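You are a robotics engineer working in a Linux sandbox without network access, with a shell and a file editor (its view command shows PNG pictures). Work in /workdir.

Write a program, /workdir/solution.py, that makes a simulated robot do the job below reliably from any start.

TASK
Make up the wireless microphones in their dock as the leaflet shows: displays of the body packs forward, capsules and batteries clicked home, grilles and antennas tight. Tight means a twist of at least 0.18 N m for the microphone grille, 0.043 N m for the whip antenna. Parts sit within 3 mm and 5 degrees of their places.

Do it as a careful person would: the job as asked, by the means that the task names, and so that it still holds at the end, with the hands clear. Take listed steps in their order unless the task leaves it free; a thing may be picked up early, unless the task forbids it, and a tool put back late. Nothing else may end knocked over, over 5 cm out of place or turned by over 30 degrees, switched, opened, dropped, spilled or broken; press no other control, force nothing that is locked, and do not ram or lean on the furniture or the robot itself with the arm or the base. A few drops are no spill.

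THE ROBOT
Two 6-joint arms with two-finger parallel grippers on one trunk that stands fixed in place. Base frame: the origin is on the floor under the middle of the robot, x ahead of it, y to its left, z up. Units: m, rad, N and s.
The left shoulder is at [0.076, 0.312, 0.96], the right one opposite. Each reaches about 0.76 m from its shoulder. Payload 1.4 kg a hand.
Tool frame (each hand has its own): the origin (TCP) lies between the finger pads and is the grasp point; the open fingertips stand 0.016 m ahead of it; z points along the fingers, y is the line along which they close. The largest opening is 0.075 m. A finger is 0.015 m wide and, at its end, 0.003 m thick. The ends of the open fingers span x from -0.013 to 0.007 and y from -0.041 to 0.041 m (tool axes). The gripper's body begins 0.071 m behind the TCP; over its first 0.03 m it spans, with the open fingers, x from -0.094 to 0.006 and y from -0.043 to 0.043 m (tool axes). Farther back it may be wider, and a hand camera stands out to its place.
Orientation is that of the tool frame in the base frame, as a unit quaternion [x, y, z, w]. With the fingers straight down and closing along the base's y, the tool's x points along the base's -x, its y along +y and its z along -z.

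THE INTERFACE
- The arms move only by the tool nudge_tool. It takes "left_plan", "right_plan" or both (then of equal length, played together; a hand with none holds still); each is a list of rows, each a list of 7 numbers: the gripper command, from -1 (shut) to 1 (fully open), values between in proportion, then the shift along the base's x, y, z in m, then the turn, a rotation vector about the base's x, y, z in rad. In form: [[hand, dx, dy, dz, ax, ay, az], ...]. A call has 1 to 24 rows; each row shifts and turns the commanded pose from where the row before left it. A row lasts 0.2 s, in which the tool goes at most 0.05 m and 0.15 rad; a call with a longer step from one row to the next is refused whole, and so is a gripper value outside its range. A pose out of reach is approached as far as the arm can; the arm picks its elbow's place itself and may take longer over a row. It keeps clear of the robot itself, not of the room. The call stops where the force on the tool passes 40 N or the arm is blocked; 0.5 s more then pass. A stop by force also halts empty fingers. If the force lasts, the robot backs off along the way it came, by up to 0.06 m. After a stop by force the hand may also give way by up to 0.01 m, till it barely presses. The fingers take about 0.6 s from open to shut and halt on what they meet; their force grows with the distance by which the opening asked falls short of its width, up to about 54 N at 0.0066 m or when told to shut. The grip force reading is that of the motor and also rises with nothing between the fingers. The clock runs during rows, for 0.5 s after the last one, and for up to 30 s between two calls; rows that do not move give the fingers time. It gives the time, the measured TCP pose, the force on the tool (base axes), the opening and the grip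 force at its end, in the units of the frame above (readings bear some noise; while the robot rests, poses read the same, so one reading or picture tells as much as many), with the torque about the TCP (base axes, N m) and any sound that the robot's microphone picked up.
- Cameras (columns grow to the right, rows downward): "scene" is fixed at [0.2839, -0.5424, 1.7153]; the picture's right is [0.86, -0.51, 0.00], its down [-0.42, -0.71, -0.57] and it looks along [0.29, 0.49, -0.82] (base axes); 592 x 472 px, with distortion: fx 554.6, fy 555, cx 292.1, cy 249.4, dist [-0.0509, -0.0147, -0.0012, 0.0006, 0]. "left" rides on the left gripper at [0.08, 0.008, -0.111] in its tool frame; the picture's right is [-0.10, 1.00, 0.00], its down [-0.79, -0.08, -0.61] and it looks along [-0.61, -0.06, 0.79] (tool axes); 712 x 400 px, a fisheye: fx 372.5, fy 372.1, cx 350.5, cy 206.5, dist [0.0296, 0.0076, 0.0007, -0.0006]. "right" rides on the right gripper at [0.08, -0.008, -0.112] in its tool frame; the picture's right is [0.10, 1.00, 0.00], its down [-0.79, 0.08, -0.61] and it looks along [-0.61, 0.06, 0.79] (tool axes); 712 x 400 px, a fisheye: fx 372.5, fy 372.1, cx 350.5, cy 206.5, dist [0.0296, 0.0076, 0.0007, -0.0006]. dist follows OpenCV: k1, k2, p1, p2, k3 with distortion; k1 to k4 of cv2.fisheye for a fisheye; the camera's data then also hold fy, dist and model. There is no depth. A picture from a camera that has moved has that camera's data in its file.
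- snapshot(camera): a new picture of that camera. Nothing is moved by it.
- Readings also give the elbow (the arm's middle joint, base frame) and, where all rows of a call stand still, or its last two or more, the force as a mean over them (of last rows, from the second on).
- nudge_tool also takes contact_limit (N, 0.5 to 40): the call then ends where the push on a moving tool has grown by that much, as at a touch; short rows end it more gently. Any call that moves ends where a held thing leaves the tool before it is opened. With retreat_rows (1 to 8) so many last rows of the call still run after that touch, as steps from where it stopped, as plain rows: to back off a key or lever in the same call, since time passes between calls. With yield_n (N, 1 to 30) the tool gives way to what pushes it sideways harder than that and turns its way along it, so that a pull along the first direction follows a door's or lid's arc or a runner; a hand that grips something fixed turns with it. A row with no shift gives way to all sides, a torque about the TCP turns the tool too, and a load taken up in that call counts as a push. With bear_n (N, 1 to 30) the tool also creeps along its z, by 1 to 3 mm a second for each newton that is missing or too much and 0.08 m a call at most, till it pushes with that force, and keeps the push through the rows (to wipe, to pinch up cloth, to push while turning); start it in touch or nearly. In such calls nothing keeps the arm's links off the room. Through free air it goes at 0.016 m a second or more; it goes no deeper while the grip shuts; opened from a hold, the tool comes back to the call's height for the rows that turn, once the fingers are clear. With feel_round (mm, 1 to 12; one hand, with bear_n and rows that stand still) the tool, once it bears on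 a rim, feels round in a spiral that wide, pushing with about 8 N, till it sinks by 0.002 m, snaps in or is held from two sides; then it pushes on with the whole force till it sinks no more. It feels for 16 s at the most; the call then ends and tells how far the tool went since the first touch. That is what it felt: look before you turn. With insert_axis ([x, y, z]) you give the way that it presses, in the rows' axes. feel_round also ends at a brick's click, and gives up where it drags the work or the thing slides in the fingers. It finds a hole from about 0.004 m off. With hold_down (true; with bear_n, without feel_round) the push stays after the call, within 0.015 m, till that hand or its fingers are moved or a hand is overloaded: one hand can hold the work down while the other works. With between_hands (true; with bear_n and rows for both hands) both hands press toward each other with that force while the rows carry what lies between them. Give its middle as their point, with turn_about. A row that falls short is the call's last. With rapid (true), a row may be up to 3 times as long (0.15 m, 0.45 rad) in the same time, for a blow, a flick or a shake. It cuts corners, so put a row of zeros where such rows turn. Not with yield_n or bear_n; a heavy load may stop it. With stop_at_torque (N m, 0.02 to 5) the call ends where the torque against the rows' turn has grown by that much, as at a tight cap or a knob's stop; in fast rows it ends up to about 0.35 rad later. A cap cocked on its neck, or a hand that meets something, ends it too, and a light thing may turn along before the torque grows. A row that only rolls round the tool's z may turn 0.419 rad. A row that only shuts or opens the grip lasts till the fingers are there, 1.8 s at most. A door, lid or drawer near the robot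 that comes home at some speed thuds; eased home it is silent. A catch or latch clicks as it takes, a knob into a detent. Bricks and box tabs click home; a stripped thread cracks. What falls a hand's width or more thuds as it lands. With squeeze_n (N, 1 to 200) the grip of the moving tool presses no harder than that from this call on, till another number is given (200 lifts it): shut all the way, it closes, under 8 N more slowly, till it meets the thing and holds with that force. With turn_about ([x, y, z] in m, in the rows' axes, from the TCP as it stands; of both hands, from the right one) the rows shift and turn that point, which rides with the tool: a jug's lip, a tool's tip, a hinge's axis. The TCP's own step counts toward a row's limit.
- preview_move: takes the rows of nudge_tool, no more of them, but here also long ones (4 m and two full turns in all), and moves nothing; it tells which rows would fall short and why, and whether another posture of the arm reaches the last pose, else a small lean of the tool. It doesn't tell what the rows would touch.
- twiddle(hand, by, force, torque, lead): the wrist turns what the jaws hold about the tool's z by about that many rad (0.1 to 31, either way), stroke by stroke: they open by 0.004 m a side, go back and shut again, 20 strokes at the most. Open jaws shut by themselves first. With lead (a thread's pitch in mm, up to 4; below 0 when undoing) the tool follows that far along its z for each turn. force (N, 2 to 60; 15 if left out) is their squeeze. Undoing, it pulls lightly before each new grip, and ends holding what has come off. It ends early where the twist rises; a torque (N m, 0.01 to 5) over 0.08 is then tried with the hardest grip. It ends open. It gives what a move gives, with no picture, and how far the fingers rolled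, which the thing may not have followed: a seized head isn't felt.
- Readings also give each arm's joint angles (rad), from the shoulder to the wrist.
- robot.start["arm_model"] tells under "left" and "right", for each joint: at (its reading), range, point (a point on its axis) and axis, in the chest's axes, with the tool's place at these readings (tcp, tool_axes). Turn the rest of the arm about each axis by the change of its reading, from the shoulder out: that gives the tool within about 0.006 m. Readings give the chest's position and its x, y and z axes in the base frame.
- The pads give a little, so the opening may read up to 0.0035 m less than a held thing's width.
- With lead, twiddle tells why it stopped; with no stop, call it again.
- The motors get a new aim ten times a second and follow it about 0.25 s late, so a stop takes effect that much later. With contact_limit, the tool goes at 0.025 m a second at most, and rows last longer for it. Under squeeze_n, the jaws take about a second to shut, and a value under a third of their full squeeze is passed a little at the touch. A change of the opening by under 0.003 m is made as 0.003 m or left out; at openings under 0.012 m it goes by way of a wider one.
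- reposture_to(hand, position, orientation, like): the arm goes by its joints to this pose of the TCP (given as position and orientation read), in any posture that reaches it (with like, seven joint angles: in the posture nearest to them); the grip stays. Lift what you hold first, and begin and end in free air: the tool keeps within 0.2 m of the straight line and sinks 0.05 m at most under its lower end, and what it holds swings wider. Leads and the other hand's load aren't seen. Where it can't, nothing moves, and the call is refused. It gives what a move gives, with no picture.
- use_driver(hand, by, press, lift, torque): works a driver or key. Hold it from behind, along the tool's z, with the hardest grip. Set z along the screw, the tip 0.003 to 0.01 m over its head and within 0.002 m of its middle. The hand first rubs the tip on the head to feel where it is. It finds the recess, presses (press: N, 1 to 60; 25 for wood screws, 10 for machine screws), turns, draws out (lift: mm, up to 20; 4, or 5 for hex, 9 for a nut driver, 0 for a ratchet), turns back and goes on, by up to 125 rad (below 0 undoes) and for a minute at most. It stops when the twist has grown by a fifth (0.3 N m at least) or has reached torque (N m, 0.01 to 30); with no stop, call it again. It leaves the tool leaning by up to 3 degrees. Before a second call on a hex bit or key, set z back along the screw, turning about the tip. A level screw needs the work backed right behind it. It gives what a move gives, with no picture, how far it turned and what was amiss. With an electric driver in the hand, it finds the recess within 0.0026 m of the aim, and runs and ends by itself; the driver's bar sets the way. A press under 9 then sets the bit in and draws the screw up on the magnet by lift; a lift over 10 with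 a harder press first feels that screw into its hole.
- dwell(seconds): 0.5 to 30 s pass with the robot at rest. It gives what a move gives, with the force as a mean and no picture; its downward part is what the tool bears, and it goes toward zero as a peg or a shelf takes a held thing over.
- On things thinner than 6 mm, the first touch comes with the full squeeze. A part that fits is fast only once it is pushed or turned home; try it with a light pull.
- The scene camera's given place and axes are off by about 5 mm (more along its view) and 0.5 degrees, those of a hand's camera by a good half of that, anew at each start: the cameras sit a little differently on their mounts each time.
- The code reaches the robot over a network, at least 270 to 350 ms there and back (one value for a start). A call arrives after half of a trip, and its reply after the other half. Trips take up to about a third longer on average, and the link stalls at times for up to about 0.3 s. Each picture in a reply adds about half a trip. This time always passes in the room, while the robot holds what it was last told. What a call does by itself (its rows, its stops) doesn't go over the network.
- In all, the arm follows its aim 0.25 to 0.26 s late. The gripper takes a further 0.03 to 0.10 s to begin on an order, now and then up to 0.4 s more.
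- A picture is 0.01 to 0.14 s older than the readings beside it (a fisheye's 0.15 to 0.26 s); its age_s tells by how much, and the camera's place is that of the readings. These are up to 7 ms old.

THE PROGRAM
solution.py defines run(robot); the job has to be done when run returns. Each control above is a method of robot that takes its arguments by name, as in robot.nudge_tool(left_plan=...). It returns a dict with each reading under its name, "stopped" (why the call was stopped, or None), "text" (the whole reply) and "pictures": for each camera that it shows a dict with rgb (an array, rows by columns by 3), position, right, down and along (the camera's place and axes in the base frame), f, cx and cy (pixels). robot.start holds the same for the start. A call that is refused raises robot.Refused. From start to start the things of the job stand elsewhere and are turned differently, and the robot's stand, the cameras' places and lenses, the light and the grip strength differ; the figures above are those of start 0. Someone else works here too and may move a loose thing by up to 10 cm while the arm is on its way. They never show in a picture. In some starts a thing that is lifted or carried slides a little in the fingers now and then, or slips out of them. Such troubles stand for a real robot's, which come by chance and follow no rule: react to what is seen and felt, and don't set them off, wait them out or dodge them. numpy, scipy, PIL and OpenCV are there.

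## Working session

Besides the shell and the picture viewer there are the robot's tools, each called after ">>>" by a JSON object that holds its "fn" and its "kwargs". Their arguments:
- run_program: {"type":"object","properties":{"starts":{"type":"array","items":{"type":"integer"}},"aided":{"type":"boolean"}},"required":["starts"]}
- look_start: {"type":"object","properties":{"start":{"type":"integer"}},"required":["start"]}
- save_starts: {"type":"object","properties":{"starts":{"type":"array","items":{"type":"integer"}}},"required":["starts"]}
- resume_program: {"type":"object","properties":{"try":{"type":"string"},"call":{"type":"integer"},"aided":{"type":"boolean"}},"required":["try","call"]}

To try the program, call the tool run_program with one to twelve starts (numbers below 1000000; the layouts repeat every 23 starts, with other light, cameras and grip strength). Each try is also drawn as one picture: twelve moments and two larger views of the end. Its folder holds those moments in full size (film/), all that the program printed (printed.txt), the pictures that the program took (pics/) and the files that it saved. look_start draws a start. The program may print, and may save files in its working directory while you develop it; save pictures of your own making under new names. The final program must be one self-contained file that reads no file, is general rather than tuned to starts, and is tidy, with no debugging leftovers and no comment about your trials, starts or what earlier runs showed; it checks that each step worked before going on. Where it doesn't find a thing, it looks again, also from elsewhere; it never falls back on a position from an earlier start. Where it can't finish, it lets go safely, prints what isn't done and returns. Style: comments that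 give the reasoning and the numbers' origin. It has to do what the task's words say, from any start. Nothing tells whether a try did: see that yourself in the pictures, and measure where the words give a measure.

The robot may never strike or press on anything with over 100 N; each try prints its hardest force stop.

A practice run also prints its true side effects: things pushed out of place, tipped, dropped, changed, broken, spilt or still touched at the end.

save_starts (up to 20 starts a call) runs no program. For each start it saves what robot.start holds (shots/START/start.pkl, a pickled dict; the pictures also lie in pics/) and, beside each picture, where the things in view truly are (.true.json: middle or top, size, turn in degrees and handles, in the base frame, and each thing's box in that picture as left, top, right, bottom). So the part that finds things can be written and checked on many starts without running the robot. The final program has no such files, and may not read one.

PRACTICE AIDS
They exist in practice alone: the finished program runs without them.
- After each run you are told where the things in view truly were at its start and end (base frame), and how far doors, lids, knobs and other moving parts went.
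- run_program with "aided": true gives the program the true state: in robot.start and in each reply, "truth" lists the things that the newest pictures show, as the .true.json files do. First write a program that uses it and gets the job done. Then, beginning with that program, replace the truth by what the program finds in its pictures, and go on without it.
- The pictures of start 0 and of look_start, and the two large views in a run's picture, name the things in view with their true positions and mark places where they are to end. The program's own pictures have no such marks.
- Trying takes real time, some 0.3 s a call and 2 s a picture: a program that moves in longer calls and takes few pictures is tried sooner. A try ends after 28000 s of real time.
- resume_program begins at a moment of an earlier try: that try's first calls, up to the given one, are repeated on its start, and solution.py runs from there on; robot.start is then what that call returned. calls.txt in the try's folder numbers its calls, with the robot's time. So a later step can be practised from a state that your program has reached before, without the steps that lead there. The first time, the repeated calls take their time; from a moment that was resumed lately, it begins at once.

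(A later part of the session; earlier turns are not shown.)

```bash
cd /workdir && cat src/g_skills.py
```

```text
# ----------------------------------------------------------------------------
# Seats: where each part belongs, and how it goes in
# ----------------------------------------------------------------------------
class Fit:
    """Heights are in mm above a part's final place: it first meets its seat at `entry`, is safe to let go
    below `release`, and is lowered to `landing` if it can be. `aim` is how exactly it has to be lined up,
    and `play` how far it can shift (mm) and lean (degrees) once it sits."""

    def __init__(self, entry, release, landing, squeeze, aim, play, **station):
        self.entry, self.release, self.landing, self.aim = entry * MM, release * MM, landing * MM, aim * MM
        self.squeeze, self.play, self.station = squeeze, spread_of(*play), {'gap': RELEASE_GAP, **station}
        self.stops = np.linspace(self.landing, max(self.release - 3 * MM, self.landing), 4)
        self.deep = entry - landing > 10


RING_FIT, PACK_FIT = Fit(20, 11, 0, 15, 0.5, (0.3, 0.3)), Fit(36, 24, 0, 50, 0.5, (0.6, 0.7))
FITS = {
    HANDLE: Fit(36, 20, 0, 40, 0.8, (0.4, 0.4)), RED_RING: RING_FIT, BLUE_RING: RING_FIT,
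    CAPSULE: Fit(8, 4.5, 1.5, 35, 0.5, (0.3, 0.3), pushing=True),
    GRILLE: Fit(36, 6, 3, 30, 0.5, (0.3, 0.3)),
    BLACK_PACK: PACK_FIT, BEIGE_PACK: PACK_FIT,
    # On its short stud the antenna stands safely only once its thread has caught, so it is turned at once.
    ANTENNA: Fit(6, 3.9, 1.8, 15, 0.4, (0.15, 0.3), swing=3),
    # The antenna stands 6 mm from the battery's side, so the fingers can only start the battery in its slot.
    BATTERY: Fit(47.5, 38.5, 35.5, 30, 0.5, (0.3, 0.4), gap=5 * MM),
}


class Seat:
    def __init__(self, world, place_name, shape, below, at=(0, 0, 0)):
        self.world, self.shape, self.below, self.home = world, shape, below, shift(np.multiply(at, MM))
        self.name, self.fit, self.done = '%s %s' % (place_name, shape.name), FITS.get(shape), False
        self.clicked, self.turned = False, 0.0
        # A grasp that has been tried costs more from then on, so that what fails isn't done over and over.
        self.tried = shape in GRASPS and np.zeros((2, len(GRASPS[shape].cost)))

    @property
    def part(self):
        return next((thing for thing in self.world.things if thing.seat is self), None)

    @property
    def base(self):
        if self.below.part is None:
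            raise Trouble('the %s is not there' % self.below.shape.name)
        return self.below.part

    def at(self, height):
        """The pose of a part so high above its place."""
        return self.base.T @ self.home @ shift(0, 0, height)

    def miss(self, thing):
        """How far a part's foot is off the seat's axis, how high it is above its place, and how much it leans."""
        local = inverse(self.at(0)) @ thing.T
        return np.hypot(*local[:2, 3]), local[2, 3], angle_between(local[:3, 2], UP)

    def holds(self, thing):
        """Whether a part is in far enough to be let go. That it has gone down a deep seat says more than pictures of a strained hand do."""
        aside, height, _ = self.miss(thing)
        return aside < (7 if self.fit.deep else 2.5) * MM and height < self.fit.release

    def take_to_be(self, height, doubt):
        """The part has been moved to about this height above its place; pictures will tell the last `doubt` millimetres."""
        self.part.origin = shift(0, 0, height - self.miss(self.part)[1]) @ self.part.origin
        self.part.loosen(spread_of((0, 0, doubt), 0))

    def sits(self):
        aside, height, lean = self.miss(self.part)
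        return np.hypot(aside, max(height, 0)) < 3 * MM and lean < 5 * DEG

    def stations(self, thing, grasps=None):
        """Where the part is best let go, and else the highest place from which it slides home by itself."""
        fit = self.fit
        for height in np.unique(fit.stops[[0, -1]]):
            yield Station(self.world, thing, self.at(height), fit.entry - height + 0.02, grasps=grasps, **fit.station)


# ----------------------------------------------------------------------------
# Carrying things
# ----------------------------------------------------------------------------
IN_HAND = spread_of((1.2, 0.4, 1.2), (0.6, 1.5, 0.6))  # the jaws fix y; a part can slide and rock between them
SLIDE_IN_HAND = spread_of((4, 0, 4), (0, 8, 0))
WIGGLES = np.array([(0, 0), (0, -2), (0, 2), (2, 0), (-2, 0)]) * MM
FULL_SQUEEZE = 200
WEIGHTS = {HANDLE: 1.8, BLACK_PACK: 0.8, BEIGE_PACK: 0.8}  # newtons, from the arm's sag; the rest weigh about 0.3
CLEAR_GRAIN = 1.4 * MM  # with larger pixels, a small part's pose is too unsure to plan on


class Hands:
    def __init__(self, world):
        self.world, self.seen, self.balked = world, {}, False

    def travel(self, arm, q):
        """Go to a posture by a clear way."""
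        route = self.world.route(arm, q)
        if route is None:
            raise Trouble('no clear way for the %s arm' % arm.side)
        arm.follow(route)

    def park(self, arm):
        if not arm.parked:
            self.travel(arm, arm.home)

    def go_and_view(self, arm, points, cost, busy=()):
        """Bring an arm's camera to where it sees the points. Gives whether it got there."""
        for q in islice(self.world.viewpoints(arm, np.array(points), cost, busy), 3):
            route = self.world.route(arm, q)
            if route:
                try:
                    arm.follow(route)
                    return True
                except Trouble as trouble:
                    print(trouble)
        return False

    def look_down_at(self, point, turn=0, away=0.22):
        """Bring a free hand's camera over a point, from a side chosen by chance. Gives that arm, or None."""
        arms = sorted(self.world.arms, key=lambda arm: np.linalg.norm(BASE[arm.side] - point))
        side = self.world.rng.uniform(0, 2 * np.pi)
        for arm in (arm for arm in arms[::(-1) ** turn] if not arm.load):
            self.park(arm.partner)
            if self.go_and_view(arm, [point], lambda azimuth, elevation, distance: (
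                    10 * np.abs(distance - away) + 2 * np.abs(elevation - 55 * DEG) - 0.5 * np.cos(azimuth - side))):
                return arm
        return None

    def tour(self, till_found, scatter=0.0):
        """Look over the table from each arm's overviews, or from postures scattered round them."""
        world = self.world
        side = np.mean([thing.middle[1] for thing in world.lost] or [0])
        for arm in world.arms[::1 if side >= 0 else -1]:
            self.park(arm.partner)
            for q in OVERVIEWS * MIRROR[arm.side] + scatter * world.rng.uniform(-1, 1, OVERVIEWS.shape):
                if till_found and not world.lost:
                    return
                clear = joint_room(q) > 0.05 and world.room(arm, q[None], arm.width, loaded=True)[0] > 0.025
                if route := clear and world.route(arm, q):
                    arm.follow(route)
                    world.look(arm)

    def look_from_afar(self):
        for arm in self.world.arms:
            self.park(arm)
        self.world.look()

    def take_stock(self):
        """Look with the scene camera, then with the hands' from ever other places, till nothing is missing."""
        world, first = self.world, not self.world.things
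        if first:
            world.look()  # the leaflet stands higher than the hands do at first
        self.look_from_afar()
        self.tour(till_found=not first)
        # What no clear picture has borne out may be something else, and would keep the true thing from being sought.
        for thing in [t for t in world.things if t.loose and t.shape is not LEAFLET]:
            try:
                self.clear_up(thing, 2 * CLEAR_GRAIN)
            except Trouble:
                self.tour(till_found=True)
        for thing in world.lost:
            thing.fell = True
        for _ in range(8):
            spot = world.blind_spot() if world.lost and world.things else None
            if spot is not None and (arm := self.look_down_at(spot + 0.01 * UP)):
                world.look(arm)
        self.tour(till_found=True, scatter=0.3)

    def call_witness(self, arm, points, top, bottom):
        """A camera judges distance poorly, so the free hand's looks on from the side while the tool works between
        the poses `top` and `bottom` and backs off. Gives the arms that look."""
        busy = arm.joints(np.array([T @ shift(0, 0, -back) for T in (top, bottom) for back in (0, BACK_OFF)]))
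        sight = points[0] - arm.camera.T[:3, 3]
        heading = np.arctan2(sight[1], sight[0])
        # Where the points themselves are hidden, what stands just above them tells nearly as much.
        came = any(self.go_and_view(arm.partner, spots, lambda azimuth, elevation, distance: (
            10 * distance + 3 * np.cos(azimuth - heading) ** 2 + 2 * np.abs(elevation - 20 * DEG)), busy)
            for spots in (points, points[:1] + 0.02 * UP, points[:1] + 0.04 * UP))
        return [arm.partner, arm] if came else [arm]

    def sees(self, arm, thing):
        """Whether a new picture shows a thing. One in a hand or a seat is followed if it has slid there."""
        self.seen = self.world.look(arm)
        length, share = self.seen.get(thing, (0, 0))
        # Most edges still fit a thing that has slid along itself. In the other hand it shows too small for fine doubts.
        least, enough = {arm: (8, 0.85), arm.partner: (40, 0.5)}.get(thing.parent, (8, 0.65))
        if not thing.loose and length > least and share < enough:
            share = self.world.retrace(arm, thing, length, share)
        return length > 8 and share > 0.45

    def inspect(self, thing):
        """Look at a thing from close by, from up to three sides. One that none of them shows counts as lost."""
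        for turn in range(3):
            arm = thing in self.world.things and self.look_down_at(thing.middle, turn, 0.19 + thing.shape.radius)
            if arm and self.sees(arm, thing):
                return
        self.lose(thing)
        raise Trouble('the %s is gone from its place' % thing.name)

    def clear_up(self, thing, grain=CLEAR_GRAIN):
        """Inspect a thing whose pose is in doubt, or a loose one known only from coarser pictures. Gives whether it was."""
        if not (thing.grain > grain if thing.loose else thing.grain == np.inf):
            return False
        if thing.shape is DOCK and thing.grain == np.inf:
            self.look_from_afar()  # the fingers mostly hide some of it, and a part would fit as well farther along
        for _ in range(3):
            self.inspect(thing)
            if thing.grain < np.inf or not thing.loose:
                break
        else:
            if any(seen.root is thing and length > 30 and share < 0.5 for seen, (length, share) in self.seen.items()):
                self.lose(thing)
                raise Trouble('the %s is gone from its place' % thing.name)
        thing.grain = min(thing.grain, grain)
        return True

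    def expect(self, arm, thing):
        """Look at a thing that the hand is making for; someone may have moved it, or what it sits on."""
        was = thing.T
        missed = not self.sees(arm, thing) and (thing.loose or thing.root.grain == np.inf)
        if missed or np.linalg.norm(gap(thing.T, was) / spread_of(25, 25)) > 1:
            thing.root.grain = np.inf
            raise Trouble('the %s is not where it was thought to be' % thing.name)

    def lose(self, thing):
        """A part has fallen, with all that is on it. The dock can only have been moved, and keeps its parts."""
        if thing.shape is DOCK:
            return self.world.forget(thing)
        for rider in [t for t in self.world.things if t is thing or t.rides_on(thing)]:
            rider.hang_on(None, RESTING)
            rider.seat, rider.fell = None, True
            self.world.forget(rider)

    def confirm(self, arm, thing):
        if not self.sees(arm, thing):
            self.inspect(thing)

    def slipped(self, arm):
        return arm.width < arm.load_width - 5 * MM

    def check_load(self, arm):
        """Make sure that the thing is still in the hand, and see how it lies there now."""
        thing = arm.load
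        if self.slipped(arm):
            self.unload(arm)
            self.lose(thing)
            raise Trouble('the %s slipped out of the %s hand' % (thing.name, arm.side))
        thing.shake(1.5)
        self.sees(arm, thing)

    def approach(self, arm, thing, grasp, width, spare):
        """Bring the open jaws round a thing, looking again on the way in."""
        world, opening = self.world, min(width + spare, WIDEST)
        if abs(arm.width - opening) > 2 * MM:
            arm.open_to(opening)
        self.travel(arm, arm.joints(thing.T @ grasp @ shift(0, 0, -BACK_OFF)))
        for back, within in ((0.022, 2 * MM), (0, 1 * MM)):
            self.expect(arm, thing)
            T = thing.T @ grasp @ shift(0, 0, -back)
            path = arm.line(T)
            if joint_room(path).min() < 0.02 or world.room(arm, path, opening, low=True).min() < -1.5 * MM:
                raise Trouble('the %s lies otherwise than planned for' % thing.name)
            arm.go(T, 0.5, within)
        if np.linalg.norm((arm.T - T)[:3, 3]) > 4 * MM:
            print('   miss', gap(arm.T, T) * 1e3, arm.force, tr(world, thing))  # DEV
            raise Trouble('the fingers did not get round the %s' % thing.name)

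    def grip(self, arm, thing, width, squeeze, excess=3 * MM):
        arm.shut(squeeze)
        if not -5 * MM < arm.width - width < excess:
            arm.open_to(max(width, arm.width) + RELEASE_GAP)
            raise Trouble('the jaws did not close on the %s' % thing.name)

    def pick(self, arm, thing, start, g):
        """Take a thing from its station in grasp number g, and lift it. Gives how far it slid in the fingers."""
        grasp, width = start.grasps.T[g], start.grasps.width[g]
        as_it_lies = inverse(start.T) @ start.pose_for(self.world.arms.index(arm), g) @ grasp
        self.park(arm.partner)
        self.approach(arm, thing, as_it_lies, width, start.gap)
        self.grip(arm, thing, width, FITS[thing.shape].squeeze, start.gap if start.skewed else 3 * MM)
        # Closing centres the part and, unless it jams by its corners, turns it square to the pads; the rest stays as it lay.
        miss = gap(inverse(arm.T) @ thing.T @ as_it_lies, np.eye(4)) * [1, 0, 1, 0, 1, 0]
        grasp = as_it_lies if arm.width > width + 3 * MM else grasp
        below, T = None if thing.loose else thing.parent, arm.T
        thing.rest_on(arm, small_move(miss) @ inverse(grasp), IN_HAND, np.zeros(3))
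        thing.seat, thing.slide, arm.load, arm.load_width = None, SLIDE_IN_HAND, thing, arm.width
        arm.lag.carry(WEIGHTS.get(thing.shape, 0.3))
        if below and not self.creep(arm, lambda height: shift(0, 0, height) @ T, start.lift, 4):
            arm.follow([arm.joints(T)], free=False)
            thing.hang_on(below, IN_HAND)
            self.let_go(arm, start.gap)
            raise Trouble('the %s is stuck' % thing.name)
        arm.go(shift(0, 0, start.lift) @ T)
        self.check_load(arm)
        return np.linalg.norm((thing.local @ grasp)[:3, 3] - miss[:3])

    def creep(self, arm, tool, goal, most):
        """Slide the held thing up or down its seat to a height; `tool` gives the tool's pose for each height.

        At full reach one newton bends the arm by a centimetre and tilts the hand, which would jam the part. So the
        steps are short, and what they fall short by is made up for by a straight push, of `most` newtons at most.
        A part that sticks is eased to each side in turn. Gives whether it got there.
        """
        def height():
            return place(arm.T, foot)[2] - place(tool(0), foot)[2]

        foot = arm.load.local[:3, 3]
        way, force, stalls = np.sign(goal - height()), 0.0, 0
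        for _ in range(25):
            was, wiggle = height(), shift(arm.load.T[:3, :2] @ WIGGLES[stalls])
            step = way * min(8 * MM, abs(goal - was) + 1.5 * MM)
            T = wiggle @ tool(was + step)
            arm.follow([arm.joints(T)], speed=0.25, free=False, push=(force * UP, place(T, foot)))
            left, stalled = way * (goal - height()), way * (height() - was) < 1.5 * MM
            print('   creep %.1f' % force, 'to go %.1f' % (left * 1e3), gap(arm.T, tool(height())) * 1e3, tr(self.world, arm.load))  # DEV
            stalls += stalled and way * force > most / 2
            if left < 1.5 * MM or stalls == len(WIGGLES) or (stalled and (left < 4 * MM or not most)):
                break
            force = np.clip(force + 0.7 * (was + step - height()) / arm.give_at(place(T, foot))[2, 2], -most, most)
        return left < 4 * MM

    def tool_for(self, arm, T):
        """The tool pose that gives the held thing the pose T."""
        return T @ inverse(arm.load.local)

    def held_grasp(self, arm):
        return Grasps([(inverse(arm.load.local), arm.load_width + MM, 0.0)])

    def carry_to(self, arm, T):
        """Bring the held thing to a pose in the air; if it has slid on the way, allow for that."""
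        self.travel(arm, arm.joints(self.tool_for(arm, T)))
        self.check_load(arm)

    def unload(self, arm):
        print('   weight', arm.load and arm.load.name, arm.lag.estimate.x[arm.lag.weight])  # DEV
        arm.load = None
        arm.lag.carry(0)

    def back_off(self, arm):
        self.withdraw(arm, arm.T @ shift(0, 0, -BACK_OFF))

    def withdraw(self, arm, T):
        """Go straight toward a pose, as far as the arm reaches."""
        path = arm.line(T, arm.T)
        reachable = np.cumprod(joint_room(path) > 0).sum()
        arm.follow(path[:max(reachable, 1)], speed=0.5)

    def let_go(self, arm, spare):
        self.unload(arm)
        arm.open_to(arm.load_width + spare + 1.5 * MM)
        self.back_off(arm)
        arm.allow_for_strain()

    def relax(self, arm):
        """Stop pushing, and stay."""
        arm.follow([arm.q], free=False)
        arm.allow_for_strain()

    def lower(self, arm, tool):
        """Lower the tool to a pose, unless the held thing meets something before. Gives how far it stays above."""
        self.creep(arm, lambda height: shift(0, 0, height) @ tool, -MM, 0)
        self.relax(arm)
        return (arm.T - tool)[2, 3]

    def leave_on_table(self, arm, T):
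        thing = arm.load
        thing.rest_on(None, shift(*(thing.T - T)[:2, 3], 0) @ T, RESTING)
        thing.shake(2)
        thing.fell = True
        self.let_go(arm, APPROACH_GAP / 2)
        self.confirm(arm, thing)

    def put_down(self, arm, T, drop):
        """Set the held thing on the table; where the fingers would touch first, let it go `drop` above."""
        self.carry_to(arm, shift(0, 0, 0.03) @ T)
        # If this happens twice running, it is rather the thing that hangs lower than it seems.
        self.balked = self.lower(arm, self.tool_for(arm, shift(0, 0, drop) @ T)) > 9 * MM and not self.balked
        if self.balked:
            spot = np.linalg.norm(CELLS - T[:3, 3], axis=-1) < 0.06
            self.world.bare[spot] = self.world.searched[spot] = False
            self.withdraw(arm, shift(0, 0, 0.04) @ arm.T)
            raise Trouble('something lies where the %s was to be put' % arm.load.name)
        if (shape := arm.load.shape) in TIPPING and T[2, 2] < -0.3:
            T = resting(shape, lying(shape.size[0] / 2 / MM), arm.load.middle, np.arctan2(T[1, 2], T[0, 2]))
        self.leave_on_table(arm, T)

    def put_back(self, arm, T):
        """Set a thing that has just been lifted from the pose T straight down again."""
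        above = place(arm.load.T, arm.load.shape.skin)[:, 2].min() - TABLE_Z
        self.lower(arm, shift(0, 0, -max(above, 0)) @ arm.T)
        self.leave_on_table(arm, T)

    def set_aside(self, arm, wanted=()):
        """Put the held thing down in one of the wanted poses or, if it lies in the hand unfit for that, wherever it can go."""
        world, thing = self.world, arm.load
        a, grasp = world.arms.index(arm), self.held_grasp(arm)
        tries = [(wanted, drop) for drop in (0, 2, 5)]
        for poses, drop in tries + [(world.places(thing), drop) for drop in (0, 3, 8)]:
            stops = [Station(world, thing, shift(0, 0, drop * MM) @ T, grasps=grasp, toll=toll_for(thing, T)) for T in poses]
            for stop in sorted(stops, key=lambda stop: stop.best()[a, 0]):
                if stop.best()[a, 0] < NO and stop.check().best()[a, 0] < NO:
                    return self.put_down(arm, shift(0, 0, -drop * MM) @ stop.pose_for(a, 0), drop * MM)
        self.lay_down(arm)
        raise Trouble('the %s lay askew in the hand' % thing.name)

    def lay_down(self, arm):
        """Bring the held thing as low over the table as it goes, let it settle as it likes, and count it as lost."""
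        world, thing = self.world, arm.load
        spots = np.unique(place(np.array(world.places(thing) or [thing.T]), [thing.shape.centre])[:, 0, :2].round(2), axis=0)
        outward = np.arctan2(*(spots - BASE[arm.side][:2]).T[::-1])
        tools = (shift(*spots.T, TABLE_Z) @ leaning(outward, np.arange(-20, 61, 10)[:, None] * DEG)).reshape(-1, 4, 4)
        lowest = place(tools, np.vstack([place(thing.local, thing.shape.skin), *FINGER_SKINS]))[..., 2].min(1)
        tools = shift(0, 0, TABLE_Z + 3 * MM - lowest) @ tools
        q = arm.joints(tools)
        cost = strain(q) + 200 * place(tools @ thing.local, [thing.shape.centre])[:, 0, 2]
        cost[world.room(arm, q, arm.width + APPROACH_GAP, low=True) < MM] = NO
        if cost.min() < NO:
            self.travel(arm, arm.joints(shift(0, 0, 0.03) @ tools[cost.argmin()]))
            self.lower(arm, tools[cost.argmin()])
            self.lose(thing)
            self.let_go(arm, APPROACH_GAP)

    def plan(self, thing, seat):
        """Legs that bring a thing to its seat. Between close neighbours the jaws open less."""
        stops = [Station(self.world, thing, T, toll=toll_for(thing, T)) for T in self.world.places(thing)]
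        lift = 0.03 if thing.loose else FITS[thing.shape].entry + 0.01
        starts = [Station(self.world, thing, thing.T, lift, opening) for opening in (APPROACH_GAP, RELEASE_GAP)]
        return next((legs for goal in seat.stations(thing) for start in starts if (legs := plan_legs(start, goal, stops, seat.tried))), None)

    def spin_for(self, arm, seat):
        """The best turn about the seat's axis with which the held thing can go in, or None."""
        a = self.world.arms.index(arm)
        return next((inverse(goal.T) @ goal.pose_for(a, 0) for goal in seat.stations(arm.load, self.held_grasp(arm))
                     if goal.check().best()[a, 0] < NO), None)

    def fetch(self, things, seat):
        """Get one of the things into a hand that can seat it. Gives that arm and the part's spin on the seat, or None."""
        arms, stop = self.world.arms, []
        for step in range(14):
            self.clear_up(seat.base.root)
            arm = next((arm for arm in arms if arm.load), None)
            if arm:
                if arm.load in things and not stop and (spin := self.spin_for(arm, seat)) is not None:
                    return arm, spin
                self.set_aside(arm, stop)
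                continue
            thing, legs = next(((t, legs) for t in things for legs in [self.plan(t, seat)] if legs), (things[0], None))
            if self.clear_up(thing, CLEAR_GRAIN if legs else CLEAR_GRAIN / 2):
                continue
            if not legs:
                return None
            a, g, start, end = legs[0]
            print('  legs', [(arms[l[0]].side, int(np.rint(TILTS[l[1] % len(TILTS)] / DEG)), int(l[1] // len(TILTS)), round(float(l[2].best()[l[0], l[1]]), 1), round(float(l[3].best()[l[0], l[1]]), 1)) for l in legs])  # DEV
            on_table = thing.parent is None
            seat.tried[a, g] += 0.5
            seat.tried[a, g % len(TILTS)::len(TILTS)] += 0.3
            if self.pick(arms[a], thing, start, g) > 12 * MM and on_table and step < 6:
                self.put_back(arms[a], start.T)  # held by its very end, it would soon drop
            things, stop = [thing], [end.T] * (len(legs) > 1)
        raise Trouble('the %s took too many grasps' % seat.shape.name)
```

```bash
cd /workdir && cat src/e_world.py; cat dev/rp.py
```

```text
# ----------------------------------------------------------------------------
# How much room a posture leaves, and ways between postures
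# ----------------------------------------------------------------------------
FAR = 0.03  # more room than this is not told apart


def nearest(points, thick, bodies):
    """For each set of a stack of points, with their thicknesses, the least distance to some (shape, pose)."""
    distance = np.full(points.shape[:2], FAR)
    for shape, at in bodies:
        middle, half = place(at, shape.centre), np.abs(at[:3, :3]) @ shape.size / 2
        near = np.abs(points[..., 2] - middle[2]) < half[2] + thick + FAR
        for axis in (0, 1):
            near &= np.abs(points[..., axis] - middle[axis]) < half[axis] + thick + FAR
        if near.any():
            apart = shape.distance(place(inverse(at), points[near])) - thick[np.nonzero(near)[1]]
            distance[near] = np.minimum(distance[near], apart)
    return distance.min(1)


class World(Sight):
    @contextmanager
    def supposing(self, poses):
        """Reckon for a while as if these things had other poses or, for None, were away. Nothing done to things meanwhile lasts."""
        things, states = self.things, [dict(vars(thing)) for thing in self.things]
        self.things = [thing for thing in things if poses.get(thing, True) is not None]
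        for thing in set(self.things) & set(poses):
            thing.move_to(poses[thing])
        try:
            yield
        finally:
            self.things = things
            for thing, state in zip(things, states):
                vars(thing).update(state)

    def skin(self, arm, frames, opening, loaded=False):
        """Points of an arm at each posture of a stack, and their thicknesses. With `loaded`, of what it holds too."""
        opening = np.broadcast_to(opening, len(frames[0]))[:, None, None] / 2 * np.array([0, 1, 0])
        held = [place(inverse(arm.T) @ t.T, t.shape.skin) for t in self.things if loaded and t.rides_on(arm)]
        hand = np.concatenate([FINGER_SKINS[0] - opening, FINGER_SKINS[1] + opening,
                               np.vstack([PALM_SKIN] + held) + 0 * opening], 1)
        centres, radii = arm.balls(frames)
        # Far from the TCP the skin's points lie wider apart and the pose is less sure.
        thick = np.clip(0.06 * np.linalg.norm(hand[0], axis=1) - 0.001, 0, 0.005)
        return np.concatenate([place(frames[-1], hand), centres], 1), np.r_[thick, radii]

    def self_room(self, arm, q, opening, partner, true_skin=None):
        """The least distance between an arm and the rest of the robot; `partner` is the other's posture and opening.

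        The robot also keeps clear of itself by its own readings; previews show it to want about 5 mm.
        """
        rooms = []
        for as_read, known in ((False, true_skin), (True, None)):
            points, thick = known or self.skin(arm, arm.frames(q, as_read), opening)
            thick, theirs = thick + as_read * (0.005 + arm.reserve), arm.partner.frames(partner[0], as_read)
            centres, radii = arm.partner.balls(theirs)
            sparse = np.r_[:len(thick) - len(radii):4, -len(radii):0]
            apart = (cdist(centres, points[:, sparse].reshape(-1, 3)) - radii[:, None]).min(0).reshape(len(q), -1)
            rooms += [(apart - thick[sparse]).min(1), nearest(points, thick, arm.partner.bodies(theirs[-1], partner[1])),
                      nearest(points[:, :-4], thick[:-4], [(TRUNK, np.eye(4))])]  # the upper arm stands on it
        return np.min(rooms, 0)

    def room(self, arm, q, opening, loaded=False, instead=None, low=False, partner=None):
        """The least distance between arm and surroundings at each posture of a stack.

        `instead` maps things to the poses that they will have by then, or to None. With `low`, nearness
        to the table counts less: fingertips that brush it do no harm.
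        """
        instead, partner = instead or {}, partner or (arm.partner.q, arm.partner.width)
        points, thick = self.skin(arm, arm.frames(q), opening, loaded)
        poses = [(t.shape, instead.get(t, t.T)) for t in self.things if not t.rides_on(arm)]
        height = (points[..., 2] - TABLE_Z - thick).min(1)
        return np.min([(height - 0.7 * MM) * 3 if low else height, self.self_room(arm, q, opening, partner, (points, thick)),
                       nearest(points, thick, [body for body in poses if body[1] is not None])], 0)

    def ways_out(self, arm, q):
        """Straight moves of the tool from a posture that don't take it nearer to anything, the roomiest first."""
        T, ways = arm.tool(q), []
        here = self.room(arm, q[None], arm.width, loaded=True)[0]
        back, inward = -T[:3, 2], unit((BASE[arm.side] - T[:3, 3]) * [1, 1, 0])
        for direction in (UP, back, inward, back + UP, inward + UP, np.cross(UP, inward), np.cross(inward, UP)):
            for length in (0.05, 0.1):
                path = arm.line(shift(length * unit(direction)) @ T, T)
                if joint_room(path).min() > 0.02:
                    room = self.room(arm, path, arm.width, loaded=True)
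                    if room.min() > min(here - 0.002, 0.01):
                        ways.append((room[-1] + room.min() - 0.03 * length, list(path)))
        return [path for _, path in sorted(ways, key=lambda way: -way[0])]

    def link(self, arm, ends, margin, attempts):
        """Waypoints from one posture to another that keep a margin from everything, or None."""
        at_ends = self.room(arm, ends, arm.width, loaded=True)

        def clear(a, b):
            path = a + np.linspace(0, 1, int(np.abs(b - a).max() / 0.025) + 2)[:, None] * (b - a)
            # Near its ends a path can't be asked for more room than they have.
            away = np.abs(path[:, None] - ends).max(2)
            wanted = np.minimum(margin, (at_ends - 0.002 + 0.08 * away).min(1))
            return all(np.all(self.room(arm, path[k::4], arm.width, loaded=True) >= wanted[k::4])
                       for k in (2, 0, 1, 3) if len(path) > k)

        def raised(q, lift, scatter):
            """Shoulder back and wrist up: the hand rises and comes nearer."""
            q = q + lift * np.array([0, -1.0, 0.35, 0, 0, 0]) + scatter * self.rng.normal(size=6)
            return np.clip(q, JOINT_LOW + 0.15, JOINT_HIGH - 0.15)

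        if clear(*ends):
            return [ends[1]]
        for attempt in range(attempts):
            lift, scatter = (0.12 * (attempt + 1), 0) if attempt < 6 else (self.rng.uniform(0.05, 0.9), 0.008 * attempt)
            for vias in ([raised(ends.mean(0), lift, scatter)], [raised(q, lift, scatter) for q in ends]):
                stops = [ends[0], *vias, ends[1]]
                if all(clear(a, b) for a, b in zip(stops, stops[1:])):
                    return stops[1:]
        return None

    def route(self, arm, goal):
        """Waypoints in joint space from where the arm is to a goal, or None. Tight ends are left in a straight line."""
        start = arm.goal
        direct = self.link(arm, np.array([start, goal]), 0.025, 6)
        if direct:
            return direct
        outs, ins = ([[q] + path for path in self.ways_out(arm, q)[:2] + [[]]] for q in (start, goal))
        for margin, attempts in ((0.025, 6), (0.02, 30), (0.008, 30)):
            for out, back in product(outs, ins):
                middle = self.link(arm, np.array([out[-1], back[-1]]), margin, attempts)
                if middle:
                    return out[1:] + middle + back[-2::-1]
        return None

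    def distances(self):
        """How far each cell of the table is from each thing."""
        return {t: t.shape.distance(place(inverse(t.T), CELLS + 0.008 * UP)) for t in self.things}

    def blind_spot(self):
        """The middle of the widest patch of table that the present search has not accounted for, or None."""
        unknown = ~self.searched & (reach_to(CELLS) < 0.75) & inside(CELLS[self.bare][:, :2], CELLS[..., :2], 0.01)
        unknown &= np.min(list(self.distances().values()), 0) > 0.015
        width = cv2.distanceTransform(unknown.astype(np.uint8), cv2.DIST_L2, 5)
        spot = CELLS.reshape(-1, 3)[np.argmax(np.minimum(width, 3) - reach_to(CELLS))]
        self.searched |= np.linalg.norm(CELLS - spot, axis=-1) < 0.06
        return spot if unknown.any() else None

    def places(self, thing):
        """Poses in which a thing could be put down: the roomiest spot in each tile of the table, turned all ways."""
        shape, apart = thing.shape, self.distances()
        table = (self.bare | (apart.pop(thing) < 0.015)).astype(np.uint8)
        free = np.min([(cv2.distanceTransform(table, cv2.DIST_L2, 5) - 1) * CELL, *apart.values()], 0)
        worth = np.where((reach_to(CELLS) < 0.62) & (CELLS[..., 0] > 0.24) & (np.abs(CELLS[..., 1]) < 0.6), free, 0)
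        rests, poses = RESTS.get(shape, [UPRIGHT]) + TIPPING.get(shape, []) * int(thing.T[2, 2] < -0.3), []
        for _ in range(24):
            spot = CELLS.reshape(-1, 3)[np.argmax(np.minimum(worth, shape.radius + 0.03) - 0.01 * np.abs(CELLS[..., 1]))]
            worth[np.linalg.norm(CELLS - spot, axis=-1) < 0.1] = 0
            for rest in rests:
                headings = np.arange(0, 1 if shape in ROUND and rest is UPRIGHT else 360, 20) * DEG
                turned = resting(shape, rest, spot, headings)
                column, row = np.rint((place(turned, shape.skin) - CELLS[0, 0]) / CELL).astype(int).T[:2]
                poses += list(turned[free[row, column].min(0) > 0.012])
        return poses

    def viewpoints(self, arm, points, cost, busy=()):
        """Postures from which the arm's camera sees all the points, the cheapest first.

        `cost` rates (azimuth of the camera from the points, its elevation, its distance); `busy` lists
        postures that the other arm is going to take meanwhile.
        """
        azimuth, elevation, distance, aside, roll = (a.ravel() for a in np.meshgrid(
            np.arange(0, 360, 15) * DEG, np.array([5, 20, 35, 50, 65, 80]) * DEG, (0.13, 0.16, 0.2, 0.25, 0.31, 0.4),
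            np.array([-25, 0, 25]) * DEG, np.array([-80, -40, 0, 40, 80]) * DEG))
        # The fingers fill the picture's lower half, so the points are put 14 degrees above its middle.
        cameras = (shift(np.mean(points, 0)) @ leaning(azimuth + np.pi, np.pi / 2 - elevation) @ shift(0, 0, -distance)
                   @ rot_z(np.pi / 2 + roll) @ rot_y(aside) @ rot_x(-14 * DEG))
        q = arm.joints(cameras @ inverse(arm.camera.local))
        total = cost(azimuth, elevation, distance) + strain(q) + 0.5 * np.abs(aside)
        order = np.argsort(total)[:min(np.isfinite(total).sum(), 600)]
        centres, radii = arm.partner.balls()
        others = arm.partner.bodies() + [(t.shape, t.T) for t in self.things]
        batches = [order[k:k + 30] for k in range(0, len(order), 30)]
        # First those from which a strip on either side of the points shows as well.
        for strip, batch in product((0.015, 0), batches):
            for theirs in (arm.partner.q, *busy):
                batch = batch[self.room(arm, q[batch], arm.width, partner=(theirs, WIDEST)) > 0.02] if len(batch) else batch
            for k in batch:
                view, across = View(arm.lens, cameras[k]), strip * unit(np.cross(UP, points[0] - cameras[k, :3, 3]))
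                spots = np.vstack([points - across, points, points + across])
                pixels, away = view.project(spots), np.linalg.norm(spots - view.eye, axis=1)
                depth = render(view.eye, unit(spots - view.eye), others + arm.bodies(cameras[k] @ inverse(arm.camera.local)))[0]
                sight = view.eye + np.linspace(0, 1, 30)[:, None, None] * (points - view.eye)
                if (view.shows(pixels, 25).all() and (depth > away - 0.035).all()
                        and (np.linalg.norm(sight[:, :, None] - centres, axis=-1) > radii).all()):
                    yield q[k]
# helper: replay RUN with source SRC from the last checkpoint before look K
import sys,glob,re,builtins
from offline import *
def setup(run,src,look):
    d='runs/'+run; G={}; s=''.join(open(f).read() for f in sorted(glob.glob(src+'/[a-y]_*.py'))+['dev/dbg.py']); open('/tmp/old.py','w').write(s); exec(compile(s,'/tmp/old.py','exec'),G)
    start,log=read_log(d); call=next(n for n,name,kw,r,k in log if name=='snapshot' and k==look)
    n=max(int(k) for k in re.findall(r'CHECKPOINT (\d+)',open(d+'/dbg.txt').read()) if int(k)<call)
    robot=G['Spy'](Tape(run,n)); job=G['restore'](robot,run,n); G['print']=lambda *a,**k:0; G['checkpoint']=lambda *a:0
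    return G,job
P=builtins.print
```

```bash
cd /workdir && export OPENBLAS_NUM_THREADS=1 PYTHONPATH=$PYTHONPATH:dev && grep -n "RESTS\|FALLS\|TIPPING\|def lying\|def resting" src/*.py | cut -c1-220 && cat > dev/t60.py <<'E'
# replay RUN up to a look, pickle the job
from rp import *
import pickle
run,src,look=sys.argv[1],sys.argv[2],int(sys.argv[3])
G,job=setup(run,src,look)
class Stop(BaseException): pass
old=G['Sight'].look
def lk(w,*a,**k):
    r=old(w,*a,**k)
    if G['LOOKS'][0]>=look: raise Stop
    return r
G['Sight'].look=lk
try: job.work()
except Stop: pass
E
sed -n 1,200p dev/dbg.py | cut -c1-200 | head -120
```

```text
src/b_shapes.py:192:def lying(height_mm, rise=0.0, spin=0.0):
src/b_shapes.py:204:RESTS = {HANDLE: [lying(15, 2 / 135)], CAPSULE: [lying(10), UPRIGHT], ANTENNA: [lying(6.4)],
src/b_shapes.py:207:FALLS = {CAPSULE: [upside_down(CAPSULE)], GRILLE: [lying(17, 0.2), upside_down(GRILLE)],
src/b_shapes.py:211:TIPPING = {CAPSULE: [lying(18, -20 * DEG)], GRILLE: [lying(35.5, -20 * DEG), lying(17, 0.2)]}
src/b_shapes.py:224:def resting(shape, rest, xy, heading):
src/e_sight.py:270:        rests = RESTS.get(shape, [UPRIGHT]) + FALLS.get(shape, []) * (thing.fell or shape is BATTERY)
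src/e_world.py:152:        rests, poses = RESTS.get(shape, [UPRIGHT]) + TIPPING.get(shape, []) * int(thing.T[2, 2] < -0.3), []
src/g_skills.py:382:        if (shape := arm.load.shape) in TIPPING and T[2, 2] < -0.3:


# ---------------- development helpers (not in the final program) ----------------
import pickle, time, os
np.set_printoptions(precision=1, suppress=True, linewidth=200)
TRUE_SHAPES = {'charging dock': DOCK, 'parts holder': HOLDER, 'microphone handle': HANDLE, 'red channel ring': RED_RING,
               'blue channel ring': BLUE_RING, 'microphone capsule': CAPSULE, 'microphone grille': GRILLE, 'whip antenna': ANTENNA,
               'slim battery': BATTERY, 'black body pack': BLACK_PACK, 'beige body pack': BEIGE_PACK, 'leaflet': LEAFLET}
def true_pose(t):
    shape = TRUE_SHAPES[t['name']]; yaw = t['yaw'] * DEG
    if shape is LEAFLET: return shift(*t['centre'][:2], TABLE_Z) @ rot_z(yaw) @ shift(0, -0.0965, 0)
    if t['tilt'] < 20:
        return shift(*t['centre'][:2], t['foot_top_z'][0]) @ rot_z(yaw) @ shift(-shape.centre[0], -shape.centre[1], 0)
    return resting(shape, RESTS[shape][0], t['centre'], yaw + {HANDLE: 90, CAPSULE: 0, BATTERY: -90, ANTENNA: 0}[shape] * DEG)
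def things_from_truth(world, truth):
    for t in truth:
        shape = TRUE_SHAPES.get(t['name'])
        if shape and not any(x.shape is shape and np.linalg.norm(x.middle[:2] - t['centre'][:2]) < .02 + .1*(x.shape is LEAFLET) for x in world.things):
            x = next(x for x in world.lost if x.shape is shape); world.lost.remove(x); world.things.append(x); x.rest_on(None, true_pose(t), RESTING)
def overlay(view, bodies, count, scale=2):
    im = cv2.resize(view.rgb, None, fx=scale, fy=scale, interpolation=cv2.INTER_CUBIC)
    e = Edges(view, bodies, range(count), 2.5)
    if len(e.owner):
        for u in (view.project(e.points(bodies)) + 0.5) * scale - 0.5:
            cv2.circle(im, (int(round(u[0] * 8)), int(round(u[1] * 8))), 5, (255, 255, 0), -1, cv2.LINE_8, 3)
    return im[::-1, ::-1] if view.fisheye else im
LIVE = not os.path.exists('NOTES.md')
class Spy:
    """Wraps the robot: logs calls."""
    def __init__(s, robot):
        s.r = robot; s.start = robot.start; s.Refused = robot.Refused; s.n = 0; s.truth = robot.start.get('truth'); s.t = 0
        if LIVE: s.f = open('log.pkl', 'wb'); pickle.dump(s.start, s.f)
    def __getattr__(s, name):
        def call(**kw):
            if LIVE and s.t > CAP[0]: raise SystemExit('time cap')
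            r = getattr(s.r, name)(**kw); s.n += 1
            if name == 'preview_move':
                if 'short by' in r['text']: print('   [%d] preview: %s' % (s.n, r['text'][:300].replace('\n', ' | ')))
                if LIVE: pickle.dump((s.n, name, kw, r, LOOKS[0] + 1), s.f)
                return r
            s.truth = r.get('truth'); s.last = r
            if name == 'snapshot': s.picture = r['pictures'][kw['camera']]
            if LIVE: pickle.dump((s.n, name, kw, {k: v for k, v in r.items() if k != 'pictures'}, LOOKS[0] + 1), s.f); s.f.flush()
            s.t = r.get('time', s.t)
            extra = [l for l in r['text'].split('\n') if 'short' in l or not l.startswith(('time', 'left', 'right', 'chest', 'taken'))]
            if name == 'nudge_tool' and (r['stopped'] or any(w in r['text'] for w in ('sound', 'short', 'heard', 'click'))): print('   [%d] %s' % (s.n, ' | '.join(extra)[:400]))
            return r
        return call
LOOKS, CAP = [0], [4600]
_look = World.look
def look_logged(self, arm=None):
    t0 = time.process_time(); before = {t: t.T for t in self.things}
    seen = _look(self, arm); LOOKS[0] += 1; k = LOOKS[0]; view = self.view; side = arm.side if arm else 'scene'
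    a = arm or self.arms[0]
    bodies = [(t.shape, t.T) for t in self.things] + a.bodies()[::-1] + a.partner.bodies()
    os.makedirs('ov' if LIVE else '/tmp/ov', exist_ok=True)
    cv2.imwrite(('ov/%03d.jpg' if LIVE else '/tmp/ov/%03d.jpg') % k, overlay(view, bodies, len(self.things) + 2)[..., ::-1])
    if LIVE: pickle.dump(dict(picture=self.robot.picture, T=view.T, bodies=[(s.name, T) for s, T in bodies], truth=self.robot.truth, width=a.width, side=side), open('ov/%03d.pkl' % k, 'wb'))
    bad = ['%s %.0f/%.2f' % (f.shape.name, n, a) for f, (n, a) in seen.items() if n > 8 and a < 0.6]
    news = ['-' + t.name for t in before if t not in self.things] + ['+' + t.name for t in self.things if t not in before] + ['~' + t.name for t in self.things if t in before and t.loose and not same_
    print('   look %d [%d] %s %.1fs' % (k, self.robot.n, side, time.process_time() - t0), 'poor:' + ', '.join(bad) if bad else '', ' '.join(news) if k > 2 else '')
    return seen
World.look = look_logged
def vs_truth(world, thing):
    c = [t for t in world.robot.truth or [] if TRUE_SHAPES.get(t['name']) is thing.shape]
    if not c: return 'no truth'
    t = min(c, key=lambda t: np.linalg.norm(t['centre'] - thing.middle))
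    return 'true %s c=%s z=%s yaw %s tilt %s; est-true %s' % (thing.name, t['centre'], t['foot_top_z'], t['yaw'], t['tilt'], (thing.middle - t['centre']) * 1e3)
def _ids(robot):
    ids = {k: v for k, v in globals().items() if isinstance(v, (Shape, Grasps, Fit)) or (isinstance(v, type) and v.__module__ == Shape.__module__)}
    ids.update({'f0': FINGERS[0], 'f1': FINGERS[1], 'robot': robot}); ids.update({'fit%d' % i: f for i, f in enumerate(FITS.values())}); return ids
def checkpoint(robot, obj):
    back = {id(v): k for k, v in _ids(robot).items()}
    class P(pickle.Pickler):
        def persistent_id(s, o): return back.get(id(o))
    obj.world.view = None; obj.looks = LOOKS[0]
    if LIVE:
        with open('ck%d.pkl' % robot.n, 'wb') as f: P(f).dump(obj)
    print('CHECKPOINT', robot.n)
def restore(robot, run, n):
    import glob; ids = _ids(robot)
    class U(pickle.Unpickler):
        def persistent_load(s, k): return ids[k]
    robot.n = n
    job = U(open(glob.glob('/workdir/runs/%s*/ck%d.pkl' % (run, n))[0], 'rb')).load(); LOOKS[0] = getattr(job, 'looks', 0)
    return job
def tr(world, *things):
    out = []
    for thing in things:
        c = [t for t in world.robot.truth or [] if TRUE_SHAPES.get(t['name']) is thing.shape]
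        t = min(c, key=lambda t: np.linalg.norm(t['centre'] - thing.middle)) if c else None
        out.append('%s(%.0f %.0f %.0f y%.0f t%.0f)' % (thing.name[:6], *np.array(t['centre']) * 1e3, t['yaw'], t['tilt']) if t else '-')
    return ' '.join(out)
import builtins
_OUT = []
def print(*a, **k):
    if not _OUT: _OUT.append(open('dbg.txt', 'w', buffering=1) if LIVE else None)
    builtins.print(*a, file=_OUT[0])
MISS = []; CHI = []
_learn = Lag.learn
def learn_logged(self, q, lean, lag, travelled):
    MISS.append(np.r_[travelled, jacobian(self.side, q)[:3] @ (self.at(q, lean) - lag) * 1e3]); return _learn(self, q, lean, lag, travelled)
Lag.learn = learn_logged
def lag_report(w):
    M = np.array(MISS); print('chi2 percentiles', np.percentile(CHI or [0], [50, 90, 97, 99, 99.8]))
    for lo, hi in ((0, .03), (.03, .3), (.3, 9)):
        m = M[(M[:, 0] >= lo) & (M[:, 0] < hi)]
        if len(m): print('moves %.2f-%.2f: n=%d rms' % (lo, hi, len(m)), np.sqrt((m[:, 1:] ** 2).mean(0)), 'max', np.abs(m[:, 1:]).max(0))
    for a in w.arms: print(a.side, a.lag.estimate.x[:24].reshape(4, 6) * 1e3)
```

```bash
cd /workdir && export OPENBLAS_NUM_THREADS=1 PYTHONPATH=$PYTHONPATH:dev && sed -n 188,227p src/b_shapes.py && cat > dev/st.py <<'E'
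# state(run,src,look): replay to just after a look with the run's src (cached), then load it with the PRESENT src
from rp import *
import pickle,os
class Stop(BaseException): pass
def present():
    G={}; s=''.join(open(f).read() for f in sorted(glob.glob('src/[a-y]_*.py'))+['dev/dbg.py']); open('/tmp/new.py','w').write(s); exec(compile(s,'/tmp/new.py','exec'),G); return G
def state(run,src,look):
    f='/tmp/st_%s_%d.pkl'%(run,look)
    if not os.path.exists(f):
        G,job=setup(run,src,look); old=G['World'].look
        def lk(w,*a,**k):
            r=old(w,*a,**k)
            if G['LOOKS'][0]>=look: raise Stop
            return r
        G['World'].look=lk
        try: job.work()
        except Stop: pass
        back={id(v):k for k,v in G['_ids'](job.world.robot).items()}
        class Pk(pickle.Pickler):
            def persistent_id(s,o): return back.get(id(o))
        job.world.view=None; job.call=job.world.robot.n; job.seen={}
        with open(f,'wb') as fh: Pk(fh).dump(job)
    G=present(); robot=G['Spy'](Tape(run,0)); ids=G['_ids'](robot)
    class U(pickle.Unpickler):
        def persistent_load(s,k): return ids[k]
    job=U(open(f,'rb')).load(); robot.r=Tape(run,job.call); robot.n=job.call; G['LOOKS'][0]=look
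    return G,job
E
cat > dev/t60.py <<'E'
from st import *
G,job=state('057_start161','dev/src_057',172); globals().update({k:v for k,v in G.items() if k not in('print','__name__')})
w=job.world; t=w.all(BLACK_PACK)[0]; seat=job.seats[9]
print(t.T.round(2)); 
for x in w.things: print(x.name,(x.middle*1e3).round(),end='; ')
def show(st,name):
    b=st.best()
    for a in (0,1):
        print(name,a,[(int(g//len(TILTS)),int(round(TILTS[g%len(TILTS)]/DEG)),round(float(b[a,g]),1)) for g in np.nonzero(b[a]<NO)[0]])
s=Station(w,t,t.T); show(s,'start raw'); s.check(); show(s,'start')
for g in seat.stations(t): g.check(); show(g,'goal')
pl=w.places(t); print(len(pl), sorted({tuple((T[:2,3]*100).round()) for T in pl}))
stops=[Station(w,t,T) for T in pl]
print(sum((s.best()+x.best()).min()<NO for x in stops))
print(sum((s.best()+x.best()).min()<NO and (s.best()+x.check().best()).min()<NO for x in stops))
E
time python3 dev/t60.py
```

```text
FINGER_SKINS = [skin(f.solids, lambda p: 4 * MM + 0.14 * np.linalg.norm(p)) for f in FINGERS]
PALM_SKIN = skin(PALM.solids, lambda p: 18 * MM)


def lying(height_mm, rise=0.0, spin=0.0):
    """A part on its side with its top along x and its axis so high at its foot."""
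    return shift(0, 0, height_mm * MM) @ rot_y(np.pi / 2 - rise) @ rot_z(spin)


def upside_down(shape):
    return shift(0, 0, shape.size[2]) @ rot_x(np.pi)


# How each part may safely be put down (the handle's taper lifts its top a little), and how else it may
# come to lie when it falls.
UPRIGHT = np.eye(4)
RESTS = {HANDLE: [lying(15, 2 / 135)], CAPSULE: [lying(10), UPRIGHT], ANTENNA: [lying(6.4)],
         BATTERY: [lying(7, 0, np.pi / 2), UPRIGHT]}
FALLEN_PACK = [lying(12, 0, np.pi / 2), lying(15.7, 0, -np.pi / 2), lying(32), lying(32, 0, np.pi)]
FALLS = {CAPSULE: [upside_down(CAPSULE)], GRILLE: [lying(17, 0.2), upside_down(GRILLE)],
         BATTERY: [upside_down(BATTERY), lying(18.1)], BLACK_PACK: FALLEN_PACK, BEIGE_PACK: FALLEN_PACK,
         **dict.fromkeys(RINGS, [lying(17.7)])}
# So near the table the hand can tilt through 75 degrees only. A part on its head is let go short of lying, and tips over.
TIPPING = {CAPSULE: [lying(18, -20 * DEG)], GRILLE: [lying(35.5, -20 * DEG), lying(17, 0.2)]}
ROUND = (HANDLE, *RINGS, CAPSULE, GRILLE, ANTENNA)
ANTENNA_HOLES = shift(np.array([-62, -22, 22, 62]) * MM, 0, 4 * MM)  # in the holder, whichever way round it is


def same_pose(shape, A, B, within):
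    """Whether two poses of a shape are about the same, but for its symmetry."""
    across = angle_between(A[:3, 0], B[:3, 0])
    across = 0 if shape in ROUND else min(across, np.pi - across) if shape in (BATTERY, HOLDER) else across
    return (np.linalg.norm(place(A, shape.centre) - place(B, shape.centre)) < within
            and max(across, angle_between(A[:3, 2], B[:3, 2])) < 25 * DEG)


def resting(shape, rest, xy, heading):
    """The pose of a part that rests in this way with its middle over a point of the table."""
    middle, xy = place(rest, shape.centre), np.asarray(xy)
    return shift(xy[..., 0], xy[..., 1], TABLE_Z) @ rot_z(heading) @ shift(-middle[0], -middle[1], 0) @ rest
[[-0.9 -0.   0.4  0.4]
 [-0.4 -0.  -0.9 -0.5]
 [ 0.  -1.   0.   0.8]
 [ 0.   0.   0.   1. ]]
leaflet [ 941. -127.  874.]; dock [703.   2. 764.]; holder [ 548. -310.  750.]; battery [ 449. -162.  749.]; battery [ 448. -264.  749.]; handle [690.  46. 834.]; beige pack [501.   0. 786.]; grille [690.  46. 926.]; grille [660. 116. 927.]; blue ring [690.  46. 893.]; antenna [ 545. -288.  791.]; capsule [660. 116. 921.]; antenna [ 540. -249.  791.]; red ring [660. 117. 893.]; handle [660. 116. 834.]; capsule [690.  46. 921.]; black pack [ 452. -502.  756.]; start raw 0 []
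start raw 1 [(0, 90, 0.3), (0, 100, 0.0), (0, 110, 0.0), (0, 120, 0.1), (0, 135, 0.1), (0, 150, 0.3), (0, 165, 0.5), (0, 127, 0.1), (1, 90, 0.3), (1, 100, 0.0), (1, 110, 0.0), (1, 120, 0.1), (1, 135, 0.1), (1, 150, 0.3), (1, 165, 0.5), (1, 127, 0.1), (2, 90, 0.4), (2, 100, 0.1), (2, 110, 0.0), (2, 120, 0.1), (2, 135, 0.1), (2, 150, 0.2), (2, 165, 0.4), (2, 127, 0.1), (3, 90, 0.5), (3, 100, 0.1), (3, 110, 0.0), (3, 120, 0.1), (3, 135, 0.1), (3, 150, 0.2), (3, 165, 0.4), (3, 127, 0.1)]
start 0 []
start 1 [(1, 90, 1.2), (1, 100, 1.0), (1, 110, 1.0), (1, 120, 1.0), (1, 135, 1.1), (1, 127, 1.0), (3, 90, 1.4), (3, 100, 1.0), (3, 110, 1.0), (3, 120, 1.0), (3, 135, 1.1), (3, 127, 1.0)]
goal 0 []
goal 1 [(0, 70, 2.1), (1, 70, 1.9), (1, 75, 1.7), (2, 75, 1.8), (3, 70, 1.9), (3, 75, 1.6)]
goal 0 []
goal 1 [(0, 70, 2.1), (0, 75, 1.6), (0, 80, 1.4), (1, 70, 1.9), (1, 75, 1.6), (1, 80, 1.5), (2, 75, 1.8), (2, 80, 1.5), (3, 70, 1.9), (3, 75, 1.6), (3, 80, 1.5)]
366 [(np.float64(45.0), np.float64(21.0)), (np.float64(47.0), np.float64(-38.0)), (np.float64(47.0), np.float64(-7.0)), (np.float64(50.0), np.float64(-58.0)), (np.float64(50.0), np.float64(-48.0)), (np.float64(50.0), np.float64(12.0)), (np.float64(50.0), np.float64(30.0)), (np.float64(50.0), np.float64(40.0)), (np.float64(51.0), np.float64(54.0)), (np.float64(55.0), np.float64(21.0)), (np.float64(57.0), np.float64(-10.0)), (np.float64(57.0), np.float64(4.0)), (np.float64(58.0), np.float64(46.0)), (np.float64(59.0), np.float64(35.0)), (np.float64(60.0), np.float64(-52.0)), (np.float64(61.0), np.float64(56.0)), (np.float64(64.0), np.float64(26.0)), (np.float64(66.0), np.float64(-44.0)), (np.float64(66.0), np.float64(-23.0)), (np.float64(67.0), np.float64(-33.0)), (np.float64(67.0), np.float64(41.0))]
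39
0
real	1m25.271s
user	1m23.444s
sys	0m1.723s
```

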